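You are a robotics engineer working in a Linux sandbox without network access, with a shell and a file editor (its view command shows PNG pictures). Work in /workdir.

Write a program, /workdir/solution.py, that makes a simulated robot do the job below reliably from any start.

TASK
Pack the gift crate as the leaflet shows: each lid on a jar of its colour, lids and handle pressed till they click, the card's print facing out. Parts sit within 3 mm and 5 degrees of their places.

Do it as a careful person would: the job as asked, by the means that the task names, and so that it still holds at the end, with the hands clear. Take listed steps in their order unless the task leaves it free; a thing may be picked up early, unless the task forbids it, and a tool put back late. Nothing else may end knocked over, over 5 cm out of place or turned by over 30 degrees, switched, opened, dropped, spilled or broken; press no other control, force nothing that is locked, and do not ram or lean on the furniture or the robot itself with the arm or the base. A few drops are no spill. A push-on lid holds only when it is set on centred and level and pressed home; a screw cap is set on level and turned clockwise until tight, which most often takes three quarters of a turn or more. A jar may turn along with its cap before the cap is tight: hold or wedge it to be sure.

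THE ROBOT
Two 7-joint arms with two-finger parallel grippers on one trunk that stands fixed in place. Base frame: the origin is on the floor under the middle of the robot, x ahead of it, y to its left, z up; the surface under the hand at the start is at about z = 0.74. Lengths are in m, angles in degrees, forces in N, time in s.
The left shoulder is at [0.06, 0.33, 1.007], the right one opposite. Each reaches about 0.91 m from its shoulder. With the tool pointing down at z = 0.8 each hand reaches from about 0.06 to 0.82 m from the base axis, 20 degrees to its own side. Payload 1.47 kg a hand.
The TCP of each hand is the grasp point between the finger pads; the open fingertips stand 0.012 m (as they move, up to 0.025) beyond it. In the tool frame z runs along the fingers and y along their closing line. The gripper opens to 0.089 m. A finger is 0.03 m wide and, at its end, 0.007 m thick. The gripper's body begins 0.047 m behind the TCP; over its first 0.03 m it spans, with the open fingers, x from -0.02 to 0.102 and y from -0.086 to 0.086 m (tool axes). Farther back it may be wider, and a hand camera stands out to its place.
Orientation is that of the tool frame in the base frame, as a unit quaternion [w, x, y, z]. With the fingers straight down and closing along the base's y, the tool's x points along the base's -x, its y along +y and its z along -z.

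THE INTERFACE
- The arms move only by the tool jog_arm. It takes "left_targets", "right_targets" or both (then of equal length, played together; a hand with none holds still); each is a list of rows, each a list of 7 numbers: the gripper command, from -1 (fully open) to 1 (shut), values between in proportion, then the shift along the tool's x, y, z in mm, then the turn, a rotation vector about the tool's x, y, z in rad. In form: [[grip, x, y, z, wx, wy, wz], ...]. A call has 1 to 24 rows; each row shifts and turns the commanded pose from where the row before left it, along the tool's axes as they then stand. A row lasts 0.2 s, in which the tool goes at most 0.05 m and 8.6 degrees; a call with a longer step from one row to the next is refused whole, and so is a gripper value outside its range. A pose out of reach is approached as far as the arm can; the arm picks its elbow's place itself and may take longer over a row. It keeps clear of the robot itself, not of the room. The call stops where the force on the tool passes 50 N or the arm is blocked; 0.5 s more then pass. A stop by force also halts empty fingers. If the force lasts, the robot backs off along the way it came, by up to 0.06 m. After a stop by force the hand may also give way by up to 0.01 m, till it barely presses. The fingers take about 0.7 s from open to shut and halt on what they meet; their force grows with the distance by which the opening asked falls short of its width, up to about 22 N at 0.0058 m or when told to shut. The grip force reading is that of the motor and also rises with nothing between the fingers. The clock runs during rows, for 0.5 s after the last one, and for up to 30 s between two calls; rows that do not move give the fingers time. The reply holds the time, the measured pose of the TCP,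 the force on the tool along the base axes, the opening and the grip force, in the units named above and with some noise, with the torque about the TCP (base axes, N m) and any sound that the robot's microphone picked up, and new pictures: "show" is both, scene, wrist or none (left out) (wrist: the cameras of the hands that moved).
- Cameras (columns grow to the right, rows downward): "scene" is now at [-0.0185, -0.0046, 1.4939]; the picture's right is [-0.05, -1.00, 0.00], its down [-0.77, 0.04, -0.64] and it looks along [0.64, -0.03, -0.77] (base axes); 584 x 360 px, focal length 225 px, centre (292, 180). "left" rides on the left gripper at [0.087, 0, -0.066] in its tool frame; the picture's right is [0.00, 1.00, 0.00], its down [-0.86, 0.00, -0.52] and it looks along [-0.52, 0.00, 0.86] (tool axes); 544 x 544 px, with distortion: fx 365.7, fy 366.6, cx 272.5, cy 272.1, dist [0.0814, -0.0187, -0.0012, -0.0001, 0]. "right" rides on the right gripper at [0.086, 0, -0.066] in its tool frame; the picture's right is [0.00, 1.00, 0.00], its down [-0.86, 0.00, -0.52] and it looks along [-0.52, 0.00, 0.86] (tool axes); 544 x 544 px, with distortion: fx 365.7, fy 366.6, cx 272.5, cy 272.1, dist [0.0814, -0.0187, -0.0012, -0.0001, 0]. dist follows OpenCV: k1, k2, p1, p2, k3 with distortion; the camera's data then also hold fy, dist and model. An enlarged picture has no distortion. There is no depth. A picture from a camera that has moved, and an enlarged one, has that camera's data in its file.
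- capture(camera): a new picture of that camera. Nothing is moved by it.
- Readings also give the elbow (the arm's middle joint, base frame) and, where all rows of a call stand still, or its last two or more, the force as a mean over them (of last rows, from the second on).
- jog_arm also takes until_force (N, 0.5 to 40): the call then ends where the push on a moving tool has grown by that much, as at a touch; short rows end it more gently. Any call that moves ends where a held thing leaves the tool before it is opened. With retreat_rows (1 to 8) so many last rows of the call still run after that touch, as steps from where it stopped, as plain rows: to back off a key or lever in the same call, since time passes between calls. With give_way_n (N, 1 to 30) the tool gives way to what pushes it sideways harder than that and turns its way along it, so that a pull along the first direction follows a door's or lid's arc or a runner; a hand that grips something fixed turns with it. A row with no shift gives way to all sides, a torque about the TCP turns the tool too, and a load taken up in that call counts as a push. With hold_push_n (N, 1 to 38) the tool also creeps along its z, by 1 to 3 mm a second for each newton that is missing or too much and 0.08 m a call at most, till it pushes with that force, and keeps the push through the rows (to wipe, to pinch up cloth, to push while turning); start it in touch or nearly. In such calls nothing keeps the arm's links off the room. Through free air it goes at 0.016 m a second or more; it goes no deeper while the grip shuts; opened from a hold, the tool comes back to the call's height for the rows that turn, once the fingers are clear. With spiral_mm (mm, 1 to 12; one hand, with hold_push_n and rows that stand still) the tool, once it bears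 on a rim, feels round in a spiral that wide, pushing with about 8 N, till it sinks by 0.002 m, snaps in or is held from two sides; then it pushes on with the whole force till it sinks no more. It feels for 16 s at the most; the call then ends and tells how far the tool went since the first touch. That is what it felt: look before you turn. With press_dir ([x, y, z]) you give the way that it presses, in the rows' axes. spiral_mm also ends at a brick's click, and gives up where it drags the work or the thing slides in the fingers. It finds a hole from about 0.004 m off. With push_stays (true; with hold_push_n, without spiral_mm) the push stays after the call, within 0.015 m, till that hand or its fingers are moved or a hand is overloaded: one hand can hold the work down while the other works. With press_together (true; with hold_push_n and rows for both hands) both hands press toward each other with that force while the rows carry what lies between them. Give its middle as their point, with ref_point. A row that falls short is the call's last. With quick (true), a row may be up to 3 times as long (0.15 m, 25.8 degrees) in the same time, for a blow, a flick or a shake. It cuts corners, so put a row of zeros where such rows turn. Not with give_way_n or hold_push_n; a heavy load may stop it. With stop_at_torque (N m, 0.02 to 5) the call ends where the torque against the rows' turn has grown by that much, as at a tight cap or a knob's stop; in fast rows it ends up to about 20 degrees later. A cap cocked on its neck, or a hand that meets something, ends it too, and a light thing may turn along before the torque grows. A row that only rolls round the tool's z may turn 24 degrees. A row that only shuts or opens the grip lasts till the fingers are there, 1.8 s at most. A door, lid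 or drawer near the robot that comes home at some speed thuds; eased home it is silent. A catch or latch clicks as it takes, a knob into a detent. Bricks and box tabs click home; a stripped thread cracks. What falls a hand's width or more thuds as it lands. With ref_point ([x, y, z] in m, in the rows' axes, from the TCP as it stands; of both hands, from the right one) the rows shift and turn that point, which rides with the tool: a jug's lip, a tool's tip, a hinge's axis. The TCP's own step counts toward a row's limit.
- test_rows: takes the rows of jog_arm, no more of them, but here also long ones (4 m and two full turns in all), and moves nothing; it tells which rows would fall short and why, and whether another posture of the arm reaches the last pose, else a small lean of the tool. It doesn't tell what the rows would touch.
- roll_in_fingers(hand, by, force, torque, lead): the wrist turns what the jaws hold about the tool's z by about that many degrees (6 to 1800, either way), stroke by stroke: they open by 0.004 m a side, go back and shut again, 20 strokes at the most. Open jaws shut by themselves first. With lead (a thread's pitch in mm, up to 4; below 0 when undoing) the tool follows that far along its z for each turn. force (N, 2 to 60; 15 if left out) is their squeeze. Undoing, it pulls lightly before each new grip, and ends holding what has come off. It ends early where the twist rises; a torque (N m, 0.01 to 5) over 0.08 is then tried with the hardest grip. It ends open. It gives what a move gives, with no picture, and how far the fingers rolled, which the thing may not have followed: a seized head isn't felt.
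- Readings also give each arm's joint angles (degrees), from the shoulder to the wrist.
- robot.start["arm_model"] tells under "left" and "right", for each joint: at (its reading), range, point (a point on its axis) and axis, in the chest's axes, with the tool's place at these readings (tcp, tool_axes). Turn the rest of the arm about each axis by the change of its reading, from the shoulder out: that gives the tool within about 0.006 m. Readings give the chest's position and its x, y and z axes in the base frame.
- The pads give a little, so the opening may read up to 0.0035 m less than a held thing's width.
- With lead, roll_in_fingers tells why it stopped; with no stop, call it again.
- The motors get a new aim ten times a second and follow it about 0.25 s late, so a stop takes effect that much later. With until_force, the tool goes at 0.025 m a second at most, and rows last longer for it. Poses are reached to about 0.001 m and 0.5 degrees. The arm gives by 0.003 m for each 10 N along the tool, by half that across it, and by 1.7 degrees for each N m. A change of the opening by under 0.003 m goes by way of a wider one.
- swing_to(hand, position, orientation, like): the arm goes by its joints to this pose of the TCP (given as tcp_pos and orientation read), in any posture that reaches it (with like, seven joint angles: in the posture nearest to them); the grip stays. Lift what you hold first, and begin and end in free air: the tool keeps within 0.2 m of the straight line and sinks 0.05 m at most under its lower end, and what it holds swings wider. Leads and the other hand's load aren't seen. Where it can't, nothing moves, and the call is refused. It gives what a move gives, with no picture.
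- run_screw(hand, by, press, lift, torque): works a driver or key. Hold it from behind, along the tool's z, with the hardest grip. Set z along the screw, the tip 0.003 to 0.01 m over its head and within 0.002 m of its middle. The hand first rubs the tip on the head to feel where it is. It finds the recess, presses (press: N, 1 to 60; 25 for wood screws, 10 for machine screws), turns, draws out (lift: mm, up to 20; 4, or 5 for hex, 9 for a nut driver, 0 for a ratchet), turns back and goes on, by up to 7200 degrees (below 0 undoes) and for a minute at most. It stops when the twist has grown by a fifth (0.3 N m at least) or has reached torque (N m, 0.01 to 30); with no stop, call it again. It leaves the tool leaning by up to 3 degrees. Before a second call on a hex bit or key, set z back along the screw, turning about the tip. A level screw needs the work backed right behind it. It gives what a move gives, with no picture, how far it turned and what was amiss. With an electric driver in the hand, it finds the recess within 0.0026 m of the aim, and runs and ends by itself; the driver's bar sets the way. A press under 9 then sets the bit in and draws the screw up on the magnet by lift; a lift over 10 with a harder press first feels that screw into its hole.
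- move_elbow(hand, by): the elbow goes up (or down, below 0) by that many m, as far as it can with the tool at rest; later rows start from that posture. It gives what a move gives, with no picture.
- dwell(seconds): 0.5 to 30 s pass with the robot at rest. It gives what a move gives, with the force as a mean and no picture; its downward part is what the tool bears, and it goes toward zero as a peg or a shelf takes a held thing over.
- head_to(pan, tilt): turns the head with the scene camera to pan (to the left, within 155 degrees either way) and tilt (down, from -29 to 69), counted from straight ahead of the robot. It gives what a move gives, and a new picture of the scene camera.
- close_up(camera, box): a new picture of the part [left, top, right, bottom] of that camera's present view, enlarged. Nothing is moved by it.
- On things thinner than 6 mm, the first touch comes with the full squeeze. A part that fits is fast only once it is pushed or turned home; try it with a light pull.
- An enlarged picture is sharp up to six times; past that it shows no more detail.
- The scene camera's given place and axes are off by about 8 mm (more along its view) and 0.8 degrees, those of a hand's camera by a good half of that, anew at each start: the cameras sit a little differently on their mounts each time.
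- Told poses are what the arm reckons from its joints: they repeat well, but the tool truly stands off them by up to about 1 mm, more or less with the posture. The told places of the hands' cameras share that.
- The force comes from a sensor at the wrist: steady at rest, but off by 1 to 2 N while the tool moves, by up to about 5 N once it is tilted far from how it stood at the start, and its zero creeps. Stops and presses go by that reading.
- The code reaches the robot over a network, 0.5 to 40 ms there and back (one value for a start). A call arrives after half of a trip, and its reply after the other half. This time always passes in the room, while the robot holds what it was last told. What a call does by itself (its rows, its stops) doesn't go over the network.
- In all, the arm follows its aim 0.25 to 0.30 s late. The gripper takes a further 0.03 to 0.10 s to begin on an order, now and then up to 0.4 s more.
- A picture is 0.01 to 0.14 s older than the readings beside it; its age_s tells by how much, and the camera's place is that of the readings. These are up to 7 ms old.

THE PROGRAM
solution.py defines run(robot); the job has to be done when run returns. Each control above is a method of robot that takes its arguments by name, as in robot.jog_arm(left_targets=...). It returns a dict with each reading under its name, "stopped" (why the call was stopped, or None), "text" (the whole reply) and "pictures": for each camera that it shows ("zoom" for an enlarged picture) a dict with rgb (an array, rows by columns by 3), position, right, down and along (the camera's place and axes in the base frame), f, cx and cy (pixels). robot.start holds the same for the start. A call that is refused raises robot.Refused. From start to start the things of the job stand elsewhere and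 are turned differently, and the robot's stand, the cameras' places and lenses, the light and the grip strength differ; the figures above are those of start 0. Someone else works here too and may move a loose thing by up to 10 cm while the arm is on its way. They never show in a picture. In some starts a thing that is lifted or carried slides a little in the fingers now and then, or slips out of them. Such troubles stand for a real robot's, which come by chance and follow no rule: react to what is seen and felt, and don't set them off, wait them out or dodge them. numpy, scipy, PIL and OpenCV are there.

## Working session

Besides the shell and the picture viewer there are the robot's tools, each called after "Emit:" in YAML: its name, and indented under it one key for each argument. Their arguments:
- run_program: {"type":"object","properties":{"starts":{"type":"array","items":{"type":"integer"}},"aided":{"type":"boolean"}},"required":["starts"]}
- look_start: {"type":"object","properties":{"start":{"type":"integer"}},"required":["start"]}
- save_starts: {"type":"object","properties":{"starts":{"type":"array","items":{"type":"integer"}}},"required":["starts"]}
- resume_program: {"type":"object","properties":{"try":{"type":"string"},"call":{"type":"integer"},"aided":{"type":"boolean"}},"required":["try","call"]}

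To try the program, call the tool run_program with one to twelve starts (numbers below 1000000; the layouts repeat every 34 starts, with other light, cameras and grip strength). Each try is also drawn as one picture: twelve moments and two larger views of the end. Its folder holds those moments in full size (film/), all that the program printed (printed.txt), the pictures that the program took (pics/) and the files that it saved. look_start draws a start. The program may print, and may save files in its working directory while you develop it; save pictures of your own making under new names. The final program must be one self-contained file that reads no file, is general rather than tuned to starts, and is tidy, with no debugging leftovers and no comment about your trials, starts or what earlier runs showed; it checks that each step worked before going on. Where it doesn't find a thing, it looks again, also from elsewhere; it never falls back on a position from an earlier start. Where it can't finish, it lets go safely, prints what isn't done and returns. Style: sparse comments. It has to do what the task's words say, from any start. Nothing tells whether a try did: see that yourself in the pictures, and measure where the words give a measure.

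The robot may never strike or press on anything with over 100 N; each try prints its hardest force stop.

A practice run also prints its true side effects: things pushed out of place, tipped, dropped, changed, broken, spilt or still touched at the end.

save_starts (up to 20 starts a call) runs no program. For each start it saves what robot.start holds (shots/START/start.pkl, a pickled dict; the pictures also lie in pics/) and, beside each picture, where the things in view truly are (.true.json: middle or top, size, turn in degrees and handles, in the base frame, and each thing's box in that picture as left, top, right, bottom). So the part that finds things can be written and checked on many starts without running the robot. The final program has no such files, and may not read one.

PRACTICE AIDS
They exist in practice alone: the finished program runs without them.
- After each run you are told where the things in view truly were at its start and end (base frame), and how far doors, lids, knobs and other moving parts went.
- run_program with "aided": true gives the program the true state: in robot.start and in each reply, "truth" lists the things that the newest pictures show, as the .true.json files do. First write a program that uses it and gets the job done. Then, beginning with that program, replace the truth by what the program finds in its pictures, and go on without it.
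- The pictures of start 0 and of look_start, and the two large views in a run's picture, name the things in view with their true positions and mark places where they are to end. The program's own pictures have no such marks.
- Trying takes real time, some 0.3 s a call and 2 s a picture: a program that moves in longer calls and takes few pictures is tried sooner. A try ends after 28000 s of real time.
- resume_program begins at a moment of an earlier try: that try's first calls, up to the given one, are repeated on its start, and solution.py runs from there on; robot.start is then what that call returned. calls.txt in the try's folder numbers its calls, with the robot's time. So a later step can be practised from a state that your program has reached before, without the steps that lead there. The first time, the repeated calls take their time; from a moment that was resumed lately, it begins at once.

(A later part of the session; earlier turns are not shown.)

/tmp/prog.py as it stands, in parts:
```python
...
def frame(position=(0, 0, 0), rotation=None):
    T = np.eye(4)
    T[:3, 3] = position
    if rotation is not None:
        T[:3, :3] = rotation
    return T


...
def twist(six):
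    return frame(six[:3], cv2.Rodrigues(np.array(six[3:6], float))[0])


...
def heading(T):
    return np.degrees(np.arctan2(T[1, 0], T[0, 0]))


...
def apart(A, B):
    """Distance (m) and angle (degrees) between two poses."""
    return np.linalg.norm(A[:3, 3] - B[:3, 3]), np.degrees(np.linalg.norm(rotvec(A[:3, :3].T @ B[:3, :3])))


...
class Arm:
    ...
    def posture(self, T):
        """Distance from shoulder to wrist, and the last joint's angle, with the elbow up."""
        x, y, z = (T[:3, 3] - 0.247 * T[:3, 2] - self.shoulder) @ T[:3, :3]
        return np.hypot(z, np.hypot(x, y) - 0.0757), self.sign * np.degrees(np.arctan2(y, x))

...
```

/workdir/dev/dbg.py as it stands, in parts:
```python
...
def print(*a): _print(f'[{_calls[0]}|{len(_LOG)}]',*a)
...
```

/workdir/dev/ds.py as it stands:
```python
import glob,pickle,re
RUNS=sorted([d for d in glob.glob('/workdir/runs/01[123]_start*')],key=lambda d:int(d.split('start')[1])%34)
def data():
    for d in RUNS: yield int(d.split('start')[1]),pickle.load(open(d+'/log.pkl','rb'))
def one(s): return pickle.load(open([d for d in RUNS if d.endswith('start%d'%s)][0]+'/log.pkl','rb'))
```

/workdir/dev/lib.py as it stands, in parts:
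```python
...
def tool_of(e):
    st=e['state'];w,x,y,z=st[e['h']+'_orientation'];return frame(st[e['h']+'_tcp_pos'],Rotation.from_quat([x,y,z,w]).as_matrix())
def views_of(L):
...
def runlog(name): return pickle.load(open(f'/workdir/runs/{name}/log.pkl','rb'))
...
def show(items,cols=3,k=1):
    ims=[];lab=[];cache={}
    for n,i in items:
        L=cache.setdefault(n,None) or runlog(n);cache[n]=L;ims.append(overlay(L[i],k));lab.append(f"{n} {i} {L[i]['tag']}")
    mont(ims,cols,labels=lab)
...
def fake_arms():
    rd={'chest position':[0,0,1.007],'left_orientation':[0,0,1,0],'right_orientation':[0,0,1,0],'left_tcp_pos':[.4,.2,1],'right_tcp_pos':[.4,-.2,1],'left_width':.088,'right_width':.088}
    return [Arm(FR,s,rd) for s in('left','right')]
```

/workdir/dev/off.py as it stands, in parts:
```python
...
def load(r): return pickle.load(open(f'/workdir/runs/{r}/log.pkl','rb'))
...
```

```bash
cd /workdir/runs; head -60 021_start15/printed.txt | cut -c1-170; echo; sed -n '/^\[38[0-9]/,/^\[56/p' 021_start42/notes.txt | head -70
```

```text
[105|13] Trying again: the short divider slipped out of the fingers.
[120|16] hunt short divider 0.87 [677.2 310.7 762.6] 89.1
[136|18]   missing [] [('short divider', [0.676, 0.31, 0.762], 90)]
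[142|19] confirm short divider 0.33 [-3.7 -0.2]
[142|19] Trying again: the short divider is not where it was.
[155|22] hunt short divider 0.92 [655.5 320.2 766.3] 179.4
[171|24]   missing [] [('short divider', [0.676, 0.31, 0.762], 90)]
[188|26] hand_over short divider
[197|27]   TRUE slide short divider [1.3 1.3 3.9] 99
[214|28]   TRUE slide short divider [ 1.5  0.1 -3.8] 176
[221|28] press short divider 15.2 15.4 7 
[229|28] pressed short divider 19.5
[230|28] Trying again: the short divider stands too high.
[250|30]   missing [] [('short divider', [0.584, 0.026, 0.787], 180), ('short divider', [0.68, 0.31, 0.762], 90)]
[256|31] confirm short divider 0.36 [0. 0.]
[256|31] Trying again: the short divider is not where it was.
[269|34] hunt short divider 0.92 [680.7 310.2 762.1] 90.5
[285|36]   missing [] [('short divider', [0.584, 0.026, 0.787], 180), ('short divider', [0.68, 0.31, 0.762], 90)]
[303|38] hand_over short divider
[312|39]   TRUE slide short divider [-1.5  0.7  0.6] 45
[329|40]   TRUE slide short divider [-0.6 -0.3  1.2] 2
[372|43]   TRUE slide short divider [-0.9  0.4 -1.3] 180
[380|43] miss short divider 18.1 True
[392|45]   TRUE slide short divider [-1.3  0.4  0.5] 179
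[400|45] miss short divider 19.3 True
[404|46]   TRUE slide short divider [-0.9 -0.3 -0.1] 180
[410|46] miss short divider 19.8 True
[414|47]   TRUE slide short divider [-0.9  0.1 -0.1] 179
[422|47] miss short divider 19.5 True
[426|48]   TRUE slide short divider [-0.4 -0.4  0.4] 179
[434|48] miss short divider 37.8 True
[439|49] load short divider 0.77 [-1.9  0.1  2.8] 6.8
[445|50]   TRUE slide short divider [-0.3 -0.3  0.5] 179
[449|50] miss short divider 41.7 True
[453|51]   TRUE slide short divider [0.1 0.4 1.1] 179
[458|51] miss short divider 19.8 True
[462|52]   TRUE slide short divider [-0.3  0.1  1. ] 179
[467|52] miss short divider 41.1 True
[468|52] Trying again: the short divider would not go home.
[478|53]   missing [] [('short divider', [0.322, -0.619, 0.995], 172)]
[484|54]   TRUE slide short divider [0.5 0.3 1. ] 179
[492|54] miss short divider 20.1 True
[503|56]   TRUE slide short divider [-0.  -0.1  0.5] 180
[511|56] miss short divider 19.7 True
[515|57]   TRUE slide short divider [-0.1 -0.5 -0.1] 180
[523|57] miss short divider 19.4 True
[527|58]   TRUE slide short divider [ 0.3 -0.3 -0.5] 180
[535|58] miss short divider 37.5 True
[539|59]   TRUE slide short divider [-0.1  0.2  0.2] 180
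[547|59] miss short divider 19.4 True
[558|61]   TRUE slide short divider [-0.1  0.  -0.3] 180
[566|61] miss short divider 19.5 True
[570|62]   TRUE slide short divider [ 0.2 -0.9 -0.1] 180
[578|62] miss short divider 19.4 True
[582|63]   TRUE slide short divider [ 0.4 -1.1 -0.3] 180
[589|63] miss short divider 41.3 True
[590|63] Trying again: the short divider would not go home.
[600|64]   missing [] [('short divider', [0.324, -0.621, 0.995], 172)]
[606|65]   TRUE slide short divider [ 1.  -0.1  3. ] 176
[613|65] miss short divider 39.8 True

[380|39] take red jar -0.2
[397|42] hunt red jar 0.93 [830.6 313.8 782.2] 0.47
[443|50] confirm red jar 0.72 [0. 0.]
[449|51] confirm red jar 0.73 [-0.3 -0.5]
[456|51] take red jar -0.2
[461|51] load jar 0.96 [-0.2  0.4  0.8] 0.27
[461|52] crate 0.7 [-0.9  0.8]
[469|52] miss red jar 38.8 True
[474|53] load jar 0.87 [ 0.7 -0.1  0.5] 0.17
[480|53] load jar 0.96 [-0.6  0.1 -0.6] 0.13
[480|54] crate 0.68 [0.3 0. ]
[487|54] miss red jar 39.0 True
[491|54] load jar 0.9 [ 0.1 -0.1  6.3] 0.73
[491|55] crate 0.69 [-0.3  0.1]
[494|55] miss red jar 39.2 True
[498|55] load jar 0.93 [ 0.   0.1 -0.1] 0.14
[498|56] crate 0.68 [ 0.3 -0. ]
[504|56] miss red jar 39.4 True
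[508|56] load jar 0.93 [ 0.  0. -0.] 0.08
[508|57] crate 0.67 [-0.5  0.1]
[512|57] miss red jar 39.5 True
[517|58] load jar 0.89 [-0.3 -0.1  0.7] 0.07
[523|58] load jar 0.96 [ 0.2  0.1 -0.6] 0.01
[523|59] crate 0.66 [0.  0.1]
[531|59] miss red jar 37.1 True
[535|59] load jar 0.94 [-0.   0.1  0. ] 0.07
[535|60] crate 0.66 [-0.1 -0.3]
[540|60] miss red jar 39.3 True
[544|60] load jar 0.94 [ 0.2  0.  -0.3] 0.05
[544|61] crate 0.7 [0.5 0.3]
[550|61] miss red jar 39.3 True
[554|61] load jar 0.79 [-0.4 -0.   0.7] 0.36
[575|64] confirm red jar 0.71 [-0. -0.]
[581|65] confirm red jar 0.72 [-0.1  0.2]
[588|65] take red jar -0.2
[593|65] load jar 0.66 [10.1 -0.6 21.5] 0.77
[593|66] crate 0.97 [-0.9  0.4]
[601|67] load jar 0.58 [ 5.5 -0.  -5.5] 0.42
[607|67] load jar 0.69 [ 8.9  0.  24.7] 0.67
[607|68] crate 0.94 [-0.1  0.2]
[613|68] load jar 0.7 [10.1  0.  21.9] 1.1
[613|69] crate 0.95 [ 0.  -0.1]
[619|69] load jar 0.68 [ 9.9 -0.  22.3] 1.0
[619|70] crate 0.94 [0.3 0.4]
[625|70] load jar 0.7 [ 9.7  0.  22.7] 0.95
[625|71] crate 0.97 [ 0.1 -0.2]
[764|104] load jar 0.89 [ 5.3  0.1 32.3] 6.3
[767|105] load jar 0.88 [-0.  -0.1  0.2] 0.06
```

```bash
cd /workdir/dev && cat mont.py v.py; python - <<'EOF'
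from lib import *
show([('021_start42',i) for i in (42,49,50,51,52,53)],3)
EOF
ls /tmp/*.png | head
```

```text
import sys,pickle,numpy as np
from PIL import Image, ImageDraw
def mont(ims,cols,out='/workdir/pics/m.png',scale=1,labels=None):
    ims=[Image.fromarray(np.asarray(m,np.uint8)) if not isinstance(m,Image.Image) else m for m in ims]
    ims=[m.resize((int(m.width*scale),int(m.height*scale)),Image.LANCZOS) for m in ims]
    w=max(m.width for m in ims);h=max(m.height for m in ims)
    W=Image.new('RGB',(w*cols,h*((len(ims)+cols-1)//cols)))
    for i,m in enumerate(ims):
        W.paste(m,((i%cols)*w,(i//cols)*h)); ImageDraw.Draw(W).text(((i%cols)*w+3,(i//cols)*h+3),str(labels[i] if labels else i),fill=(255,0,255))
    W.save(out)
if __name__=='__main__':
    L=pickle.load(open(sys.argv[1]+'/log.pkl','rb'))
    idx=[int(a) for a in sys.argv[3:]] or range(len(L))
    mont([L[i]['pic']['rgb'] for i in idx],int(sys.argv[2]),labels=list(idx))
from lib import *
L=runlog(sys.argv[1]);idx=[int(a) for a in sys.argv[3:]]
if not idx:
    for i,e in enumerate(L):print(i,e['call'],e['tag'],e['side'][0],e['load'] or '',end=' | ')
else: mont([overlay(L[i]) for i in idx],int(sys.argv[2]),labels=[f"{i} {L[i]['tag']}" for i in idx])ls: cannot access '/tmp/*.png': No such file or directory
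```

View /workdir/pics/m.png

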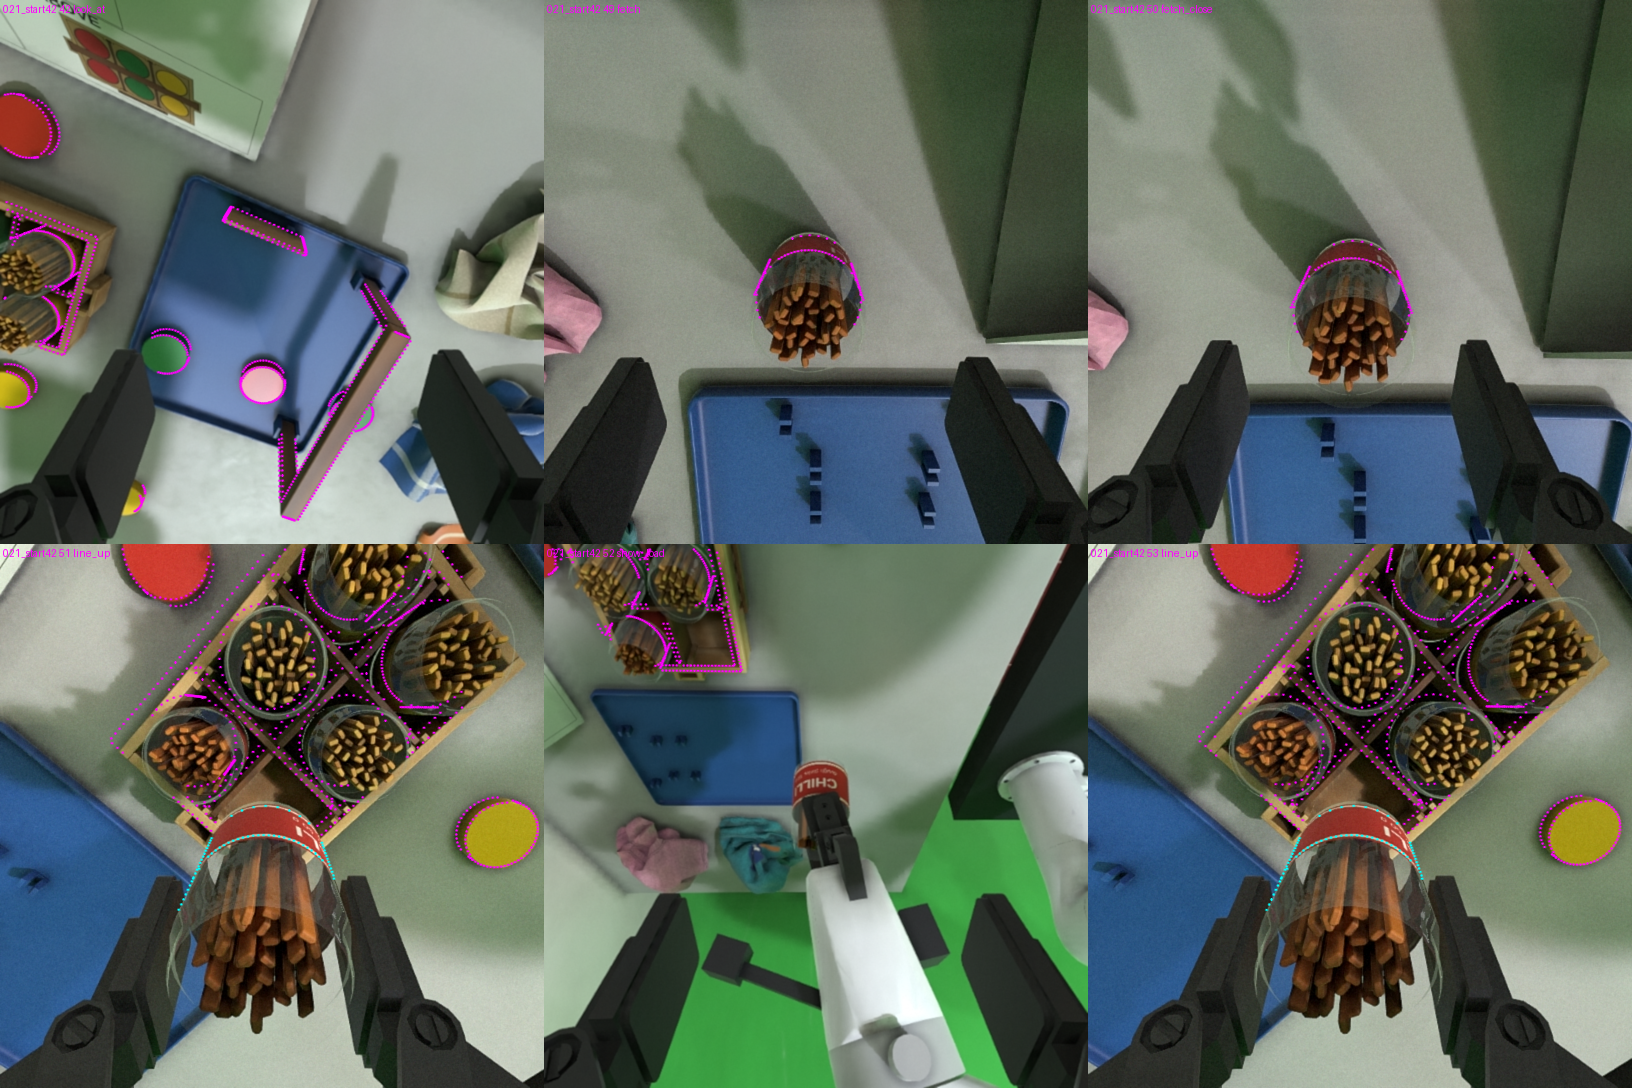

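```bash
cd /workdir/dev && python - <<'EOF'
from lib import *
L=runlog('021_start42')
for i in (24,25,28,38,39,43,44,49,51,63,65): print(i,L[i]['call'],L[i]['tag'],(L[i]['crate'][:2,3]*1000).round(1),round(heading(L[i]['crate']),1))
for n,calls in (('021_start42',(408,409,410,411,412,628,629,630,631,632,671,672,673,674)),('021_start36',(609,610,611,612,613,614))):
    T=pickle.load(open(f'/workdir/runs/{n}/trace.pkl','rb'))
    for c,name,k,r in T:
        if c in calls:
            h='left' if n.endswith('42') else 'right'
            rows=k.get(h+'_targets')
            print(c,name,len(rows) if rows else '',np.round(r[h+'_tcp_pos'],3),np.round(r[h+'_joint angles']),r['stopped'],[s for s in r['text'].split('\n') if 'short' in s or 'limit' in s or 'reach' in s][:2])
EOF
```

```text
24 252 look_at [596.2 -11.8] -89.7
25 255 look_at [596.2 -11.8] -89.7
28 275 fetch [596.2 -11.8] -89.7
38 374 fetch_close [595.6 -11.7] -89.6
39 391 look_at [596.9 -12.1] -89.9
43 422 look_at [603.  -12.1] -90.0
44 425 look_at [603.  -12.1] -90.0
49 443 fetch [603.  -12.1] -90.0
51 461 line_up [603.  -12.1] -90.0
63 575 fetch [596.6 -12. ] -90.0
65 593 line_up [596.6 -12. ] -90.0
408 jog_arm  [0.341 0.6   1.03 ] [-42. -18.  -2. 124.  -0.  73. -94.] None []
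409 jog_arm  [0.341 0.6   1.03 ] [-42. -18.  -2. 124.  -0.  73. -94.] None []
410 swing_to  [0.341 0.6   1.03 ] [-42. -18.  -2. 124.  -0.  73. -94.] None []
411 jog_arm 16 [0.828 0.314 0.873] [-2. 64.  7. 39. -6. 64. -5.] None []
412 jog_arm 1 [0.828 0.314 0.875] [-2. 64.  7. 38. -6. 65. -5.] None []
628 jog_arm  [0.34 0.6  1.03] [-41. -17.  -2. 124.  -1.  73. -94.] None []
629 jog_arm  [0.34 0.6  1.03] [-41. -17.  -2. 124.  -1.  73. -94.] None []
630 jog_arm 21 [0.436 0.057 1.144] [-47. -25.  55. 104.  45.  89.  95.] None []
631 jog_arm 1 [0.436 0.058 1.144] [-47. -25.  55. 104.  45.  89.  95.] None []
632 jog_arm 21 [0.341 0.601 1.029] [-39. -17.  -5. 124.  -1.  73. -93.] None []
671 jog_arm 17 [ 0.252 -0.249  1.035] [ 57.  51.  45.  35. -32. 111.  10.] None []
672 dwell  [ 0.252 -0.249  1.035] [ 57.  51.  45.  35. -32. 111.  10.] None []Traceback (most recent call last):
  File "<stdin>", line 10, in <module>
KeyError: 'left_tcp_pos'
```

```bash
cd /workdir/dev && python - <<'EOF'
from lib import *
show([('021_start42',i) for i in (64,65,66)]+[('021_start15',i) for i in (15,18,19)],3)
EOF
```

```text
(no output)
```

View /workdir/pics/m.png

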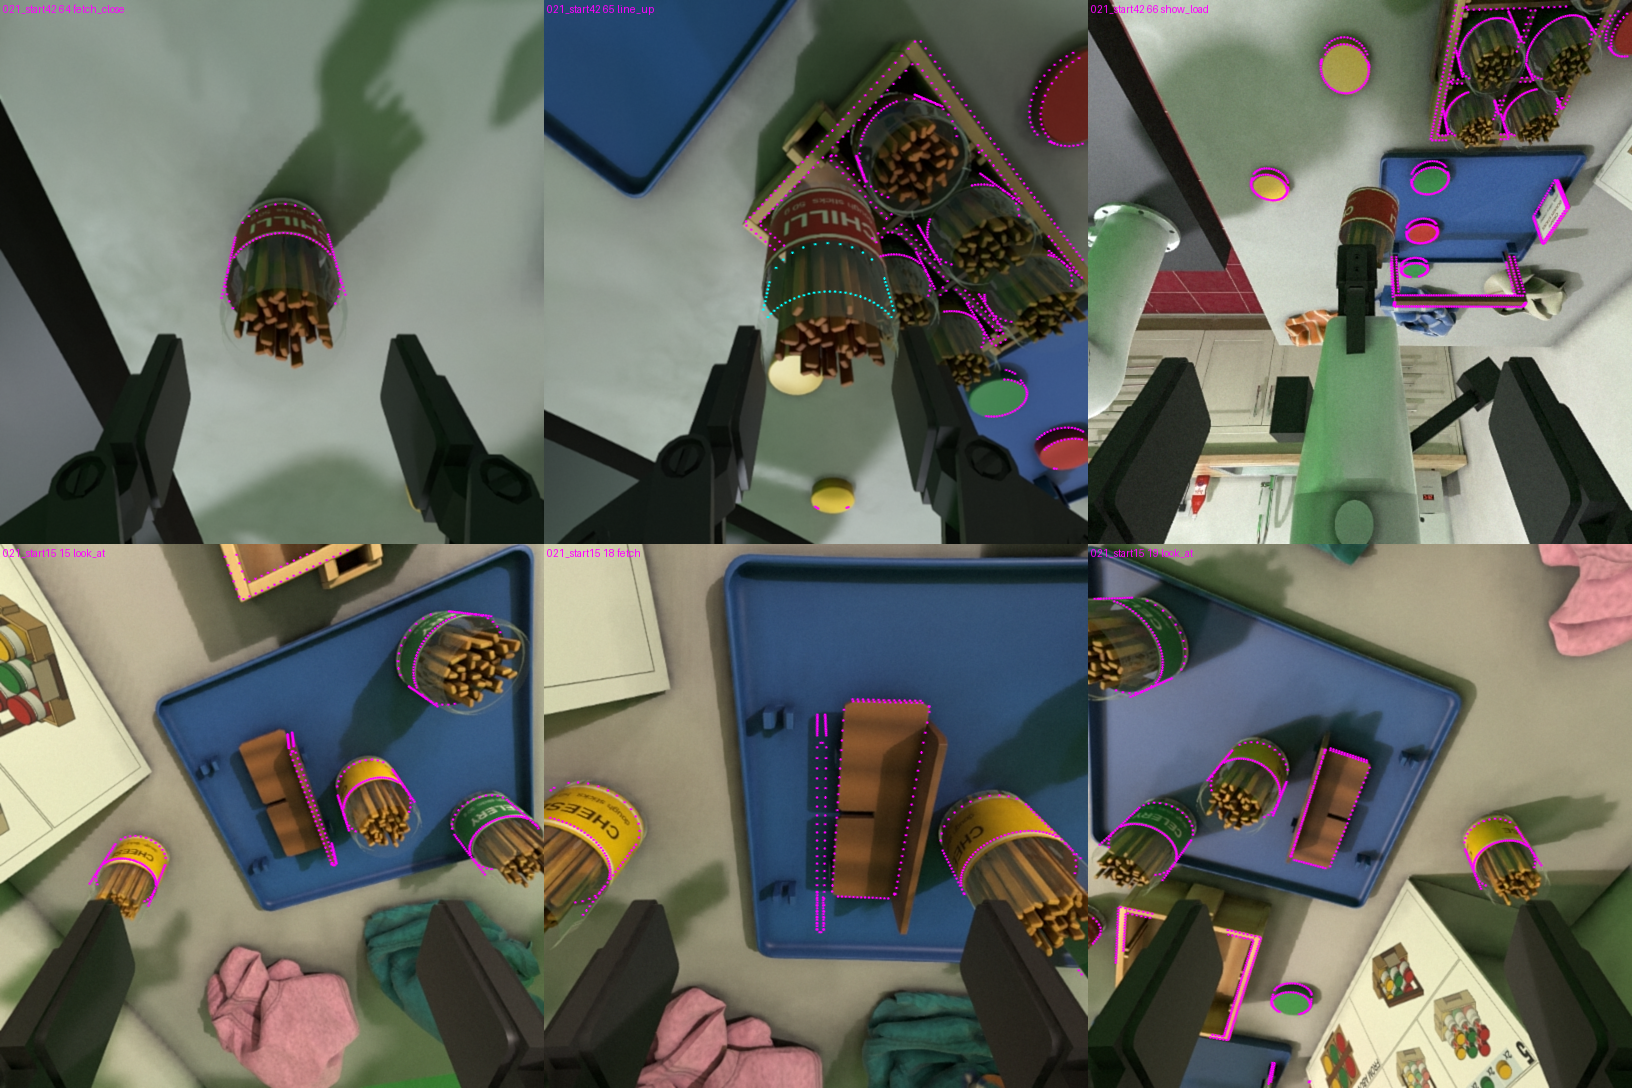

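```bash
cd /workdir/dev && python - <<'EOF'
from lib import *
def pose(r,h):
    w,x,y,z=r[h+'_orientation'];return frame(r[h+'_tcp_pos'],Rotation.from_quat([x,y,z,w]).as_matrix())
A=dict(zip(('left','right'),fake_arms()))
import glob
for d in sorted(glob.glob('/workdir/runs/021_*')):
    T=pickle.load(open(d+'/trace.pkl','rb'));last={}
    for c,name,k,r in T:
        for h in A:
            rows=k.get(h+'_targets')
            if rows and h in last and not r['stopped']:
                P=last[h]
                for q in rows:P=P@twist([*np.divide(q[1:4],1000),*q[4:]])
                e=apart(P,pose(r,h))
                if e[0]>.004 or e[1]>2: print(d[-7:],c,h,len(rows),P[:3,3].round(3),((pose(r,h)-P)[:3,3]*1000).round(1),round(e[1],1),np.round(r[h+'_joint angles']),np.round(A[h].posture(P),3),r['text'][:150].replace('\n',' ') if e[0]>.006 else '')
            if h+'_tcp_pos' in r: last[h]=pose(r,h)
EOF
```

```text
start13 120 left 12 [ 0.597 -0.06   0.807] [ 1.1 -0.3  3.9] 0.1 [ 22.  50.  22.  72. -19.  62. -44.] [  0.59  -53.666] 
start13 197 left 12 [ 0.595 -0.033  0.807] [ 0.3 -0.9  3.9] 0.2 [29. 44.  7. 79. -6. 56. 37.] [ 0.571 34.301] 
start13 198 left 4 [ 0.595 -0.034  0.886] [-0.4  0.3 -4.5] 0.2 [29. 39.  7. 76. -5. 65. 37.] [ 0.583 34.338] 
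start13 400 left 17 [0.34 0.6  1.03] [-3.   0.1 -3.1] 0.6 [-32. -18. -11. 125.  -3.  73. -91.] [  0.414 -93.976] 
start13 663 right 7 [ 0.596 -0.062  0.874] [-0.   0.1  6.8] 0.0 [-18.  47.  62.  89. -43.  71. -38.] [  0.536 -63.551] t: 1028.9 left_tcp_pos: [0.3398, 0.5999, 1.0303] left_orientation: [-0.001, 0.906, -0.423, 0.001] left_contact_force: [-0.2, -0.3, -0.2] left_moment: 
start13 665 right 5 [ 0.596 -0.062  0.926] [ 0.4  0.2 -6.5] 0.0 [-18.  45.  64.  86. -41.  75. -40.] [  0.55  -63.517] t: 1031.8 left_tcp_pos: [0.3401, 0.5999, 1.0302] left_orientation: [-0.001, 0.906, -0.423, 0.001] left_contact_force: [-0.5, -0.3, -0.4] left_moment: 
start15 86 left 12 [0.587 0.058 0.807] [0.3 0.1 4. ] 0.1 [ 10.  36.  21.  96. -15.  51. -53.] [  0.519 -62.525] 
start15 87 left 4 [0.587 0.058 0.886] [-0.9  0.2 -4. ] 0.1 [  8.  30.  23.  93. -13.  60. -55.] [  0.533 -62.481] 
start15 347 right 4 [0.585 0.088 0.886] [-0.6  0.  -4. ] 0.2 [ 18.  51.  37.  63. -29.  74.  52.] [ 0.608 38.328] 
start15 804 right 1 [ 0.433 -0.296  0.982] [-0.3 -3.9  1.3] 0.7 [ 12. -21.   2. 137. -19.  63. -90.] [   0.352 -106.236] 
start15 896 left 12 [0.576 0.017 0.807] [ 0.8 -0.9  4.1] 0.1 [  2.  42.  37.  92. -30.  55.  49.] [ 0.529 31.294] 
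start15 897 left 4 [0.577 0.016 0.886] [-0.7  0.8 -4.3] 0.0 [  1.  36.  40.  89. -25.  63.  46.] [ 0.543 31.212] 
start15 1438 right 7 [0.575 0.051 0.874] [0.1 0.2 6.9] 0.1 [  9.  46.  43.  76. -31.  70. -37.] [  0.577 -53.488] t: 2395.5 left_tcp_pos: [0.3399, 0.5999, 1.0308] left_orientation: [0.0, 0.907, -0.421, 0.0] left_contact_force: [0.3, 0.0, 0.1] left_moment: [0.02, 0
start15 1440 right 5 [0.575 0.052 0.926] [-0.2 -0.2 -6.7] 0.2 [  9.  44.  43.  72. -29.  75. -38.] [  0.59  -53.337] t: 2398.4 left_tcp_pos: [0.3401, 0.5999, 1.0307] left_orientation: [0.0, 0.907, -0.421, -0.001] left_contact_force: [0.3, 0.0, 0.1] left_moment: [0.02
start15 1501 left 16 [0.339 0.6   1.031] [ 1.5  0.5 -4. ] 0.6 [-129.   64.  122.  120.  -51.  101.  -48.] [  0.413 -93.919] 
start17 163 left 12 [ 0.45  -0.106  0.807] [ 1.2 -0.8  4.4] 0.4 [ 24.  36.  29.  98. -22.  52. -39.] [  0.513 -52.838] 
start17 164 left 4 [ 0.45  -0.107  0.886] [-0.7  0.1 -4.5] 0.2 [ 22.  31.  32.  94. -18.  60. -42.] [  0.526 -52.832] 
start36 107 left 12 [ 0.635 -0.103  0.808] [0.2 0.  4.8] 0.0 [ 20.  68.  41.  46. -35.  73. -40.] [  0.634 -51.556] 
start36 108 left 4 [ 0.635 -0.103  0.888] [-0.5  0.  -4.7] 0.2 [ 23.  66.  41.  37. -33.  82. -42.] [  0.645 -51.116] 
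start36 145 left 13 [ 0.641 -0.13   0.809] [ 0.3 -0.6  4.3] 0.2 [ 30.  65.  23.  47. -31.  65.  54.] [ 0.633 43.503] 
start36 146 left 4 [ 0.641 -0.13   0.889] [-0.7  0.1 -4.8] 0.2 [ 32.  62.  23.  40. -29.  74.  52.] [ 0.643 42.886] 
start36 183 left 12 [ 0.629 -0.066  0.807] [ 0.3 -0.2  4.2] 0.2 [ 22.  60.  26.  56. -24.  70.  47.] [ 0.621 37.2  ] 
start36 184 left 4 [ 0.629 -0.066  0.886] [-0.4 -0.2 -4.4] 0.2 [ 23.  56.  27.  49. -22.  78.  46.] [ 0.632 37.259] 
start36 339 right 17 [0.43  0.141 0.874] [ 2.7  1.6 -2.7] 0.5 [ 27.  34.  31.  91. -19.  61.  -4.] [  0.535 -15.79 ] 
start36 613 right 14 [ 0.61  -0.57   0.881] [ 1.3 -1.2  4.6] 0.3 [-17.  30.  -8.  90.   4.  60.  11.] [ 0.538 13.949] 
start36 745 right 5 [ 0.631 -0.096  0.877] [0.2 0.1 4.8] 0.1 [ -2.  37.  32.  85. -21.  64. -58.] [  0.555 -70.263] 
start36 747 right 5 [ 0.631 -0.096  0.927] [-1.  -0.6 -7.5] 0.0 [ -2.  35.  33.  82. -19.  69. -59.] [  0.567 -70.2  ] t: 1197.1 left_tcp_pos: [0.34, 0.6001, 1.0301] left_orientation: [0.0, 0.907, -0.422, -0.001] left_contact_force: [0.0, 0.7, 0.4] left_moment: [-0.1, 
start37 90 left 12 [ 0.592 -0.046  0.807] [ 0.6 -0.4  4.3] 0.3 [ 20.  47.  22.  77. -19.  59. -40.] [  0.576 -49.75 ] 
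start37 91 left 4 [ 0.592 -0.046  0.886] [-0.7  0.1 -4.4] 0.3 [ 20.  42.  24.  73. -17.  67. -41.] [  0.588 -49.674] 
start37 123 left 12 [ 0.592 -0.082  0.807] [-0.1 -0.4  4.5] 0.1 [33. 51.  8. 68. -6. 62. 46.] [ 0.6   42.844] 
start37 124 left 4 [ 0.592 -0.082  0.886] [ 0.1  0.1 -5.1] 0.2 [33. 47.  8. 63. -6. 71. 46.] [ 0.611 42.887] 
start37 164 left 12 [ 0.587 -0.018  0.807] [ 0.7 -0.1  4.3] 0.1 [28. 41.  7. 85. -6. 54. 42.] [ 0.556 38.419] 
start37 165 left 4 [ 0.588 -0.018  0.886] [-0.6 -0.  -4.5] 0.0 [28. 36.  7. 81. -5. 63. 41.] [ 0.568 38.321] 
start37 640 right 5 [ 0.59  -0.047  0.876] [0.3 0.1 4.8] 0.2 [-16.  48.  63.  89. -44.  71. -42.] [  0.537 -66.965] 
start37 642 right 5 [ 0.59  -0.048  0.926] [-0.5  0.4 -8.2] 0.0 [-17.  45.  64.  86. -42.  75. -43.] [  0.549 -67.039] t: 988.7 left_tcp_pos: [0.3403, 0.6001, 1.0294] left_orientation: [0.001, 0.906, -0.423, -0.001] left_contact_force: [0.5, -0.3, 0.3] left_moment: [0.
start39 83 left 12 [ 0.524 -0.052  0.807] [ 0.4 -0.8  4.4] 0.5 [31. 36. 10. 94. -8. 51. 48.] [ 0.527 43.588] 
start39 123 left 12 [ 0.553 -0.048  0.807] [ 1.1 -0.3  4. ] 0.2 [ 20.  41.  22.  87. -18.  55. -38.] [  0.547 -48.816] 
start39 163 left 12 [ 0.49  -0.051  0.807] [-0.  -1.1  4.4] 0.2 [ 20.  33.  24. 102. -18.  49. -33.] [  0.5   -44.649] 
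start39 164 left 4 [ 0.49  -0.052  0.886] [-0.3  0.6 -4.4] 0.3 [ 19.  27.  27.  98. -14.  58. -36.] [  0.514 -44.734] 
start39 734 right 16 [ 0.339 -0.6    1.031] [ 3.4 -1.4 -1.9] 0.6 [-152.   36.  124.  122.  -29.   81.  -68.] [  0.413 -93.977] 
start40 83 left 4 [ 0.597 -0.06   0.886] [ 0.1  0.2 -4.9] 0.2 [ 21.  46.  24.  67. -18.  70. -45.] [  0.601 -53.981] 
start40 159 left 12 [ 0.592 -0.032  0.806] [ 0.4 -0.1  4.1] 0.1 [26. 44. 10. 80. -8. 56. 39.] [ 0.569 34.102] 
start40 613 right 7 [ 0.593 -0.062  0.875] [-0.3  0.   6.5] 0.2 [-18.  48.  63.  90. -44.  71. -38.] [  0.534 -63.417] t: 955.3 left_tcp_pos: [0.3395, 0.5997, 1.0298] left_orientation: [0.001, 0.906, -0.424, 0.001] left_contact_force: [0.3, -0.6, -0.9] left_moment: [0.
start40 615 right 5 [ 0.592 -0.062  0.927] [ 0.4 -1.  -5.3] 0.2 [-19.  45.  65.  87. -41.  75. -40.] [  0.547 -63.603] 
start41 18 right 17 [ 0.341 -0.601  1.029] [-3.   1.3  3. ] 0.6 [  5. -25. -41. 124. -17.  76. -79.] [  0.414 -94.06 ] 
start41 61 right 15 [ 0.34  -0.601  1.029] [-1.3  3.5  3.1] 0.3 [-47. -18.   3. 124.   1.  74. -95.] [  0.414 -94.155] 
start41 98 left 4 [ 0.628 -0.063  0.886] [ 0.4 -0.2 -4.5] 0.4 [ 20.  56.  33.  52. -27.  78. -97.] [   0.627 -107.871] 
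start41 132 left 12 [ 0.649 -0.043  0.807] [ 0.4 -0.1  4.6] 0.5 [ 24.  59.  18.  55. -16.  68. -14.] [  0.625 -20.348] 
start41 133 left 4 [ 0.649 -0.043  0.886] [ 0.3 -0.2 -5. ] 0.6 [ 25.  57.  18.  46. -15.  79. -15.] [  0.634 -20.333] 
start41 167 left 12 [ 0.599 -0.083  0.807] [-0.1 -0.5  4. ] 0.1 [ 27.  54.  18.  64. -16.  65.  -7.] [  0.607 -14.868] 
start41 168 left 4 [ 0.599 -0.084  0.886] [-0.5  0.1 -4.8] 0.4 [ 27.  51.  19.  58. -15.  74.  -8.] [  0.619 -14.842] 
start41 681 right 5 [ 0.628 -0.062  0.876] [0.1 0.  4.8] 0.2 [ -9.  47.  51.  80. -37.  71.   8.] [  0.565 -12.561] 
start41 683 right 5 [ 0.628 -0.062  0.926] [-0.8  0.4 -8.4] 0.2 [ -9.  44.  52.  77. -35.  75.   6.] [  0.577 -12.531] t: 1076.1 left_tcp_pos: [0.3402, 0.5998, 1.0303] left_orientation: [0.0, 0.907, -0.421, -0.001] left_contact_force: [-0.2, 0.3, -0.1] left_moment: [-0
start42 122 left 12 [ 0.594 -0.045  0.807] [ 0.  -0.3  4.3] 0.1 [30. 46.  7. 77. -6. 58. 39.] [ 0.579 35.542] 
start42 123 left 4 [ 0.594 -0.045  0.886] [ 0.1 -0.1 -4.4] 0.0 [30. 41.  7. 73. -5. 66. 38.] [ 0.59  35.554] 
start42 153 left 12 [0.595 0.018 0.807] [ 0.5 -0.2  4.2] 0.1 [26. 39.  5. 88. -4. 53. 33.] [ 0.547 30.886] 
start42 154 left 4 [0.595 0.018 0.886] [-0.6  0.3 -4.7] 0.2 [26. 34.  6. 85. -4. 62. 33.] [ 0.559 30.845] 
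start42 411 left 16 [0.827 0.311 0.875] [ 0.4  3.6 -2.4] 0.7 [-2. 64.  7. 39. -6. 64. -5.] [ 0.641 -6.518] 
start42 674 left 17 [ 0.123 -0.37   0.958] [ 66.3 106.1  45.4] 64.2 [ 72.  57.  40.  28. -43. 117. -31.] [  0.645 -93.918] t: 1111.2 left_tcp_pos: [0.1896, -0.2641, 1.0033] left_orientation: [0.139, -0.505, 0.848, 0.084] left_contact_force: [-0.3, 0.8, -0.9] left_moment: [
start42 676 left 22 [0.34 0.6  1.03] [-2.4 -1.3 -5. ] 0.3 [-10. -21. -30. 125. -10.  74. -85.] [  0.414 -94.02 ] 
start42 716 left 17 [ 0.032 -0.371  0.959] [148.8 103.9  77.1] 110.4 [ 63.  53.  51.  34. -38. 113.  11.] [  0.645 -93.45 ] t: 1176.8 left_tcp_pos: [0.1804, -0.2671, 1.0357] left_orientation: [-0.056, 0.766, -0.636, -0.068] left_contact_force: [-0.3, 0.6, -1.2] left_moment:
start42 758 left 17 [ 0.033 -0.372  0.958] [147.3 103.3  76.9] 110.3 [ 65.  52.  45.  34. -33. 112.  10.] [  0.646 -93.375] t: 1244.4 left_tcp_pos: [0.1801, -0.2683, 1.0349] left_orientation: [-0.058, 0.767, -0.636, -0.067] left_contact_force: [-0.1, 0.6, -1.2] left_moment:
start42 760 left 22 [0.34  0.6   1.029] [-159.8 -866.     5.6] 31.0 [ 62.  52.  52.  36. -38. 112.  12.] [  0.413 -93.945] t: 1246.2 left_tcp_pos: [0.1801, -0.2662, 1.0347] left_orientation: [-0.058, 0.767, -0.636, -0.067] left_contact_force: [-0.1, 0.6, -1.2] left_moment:
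```

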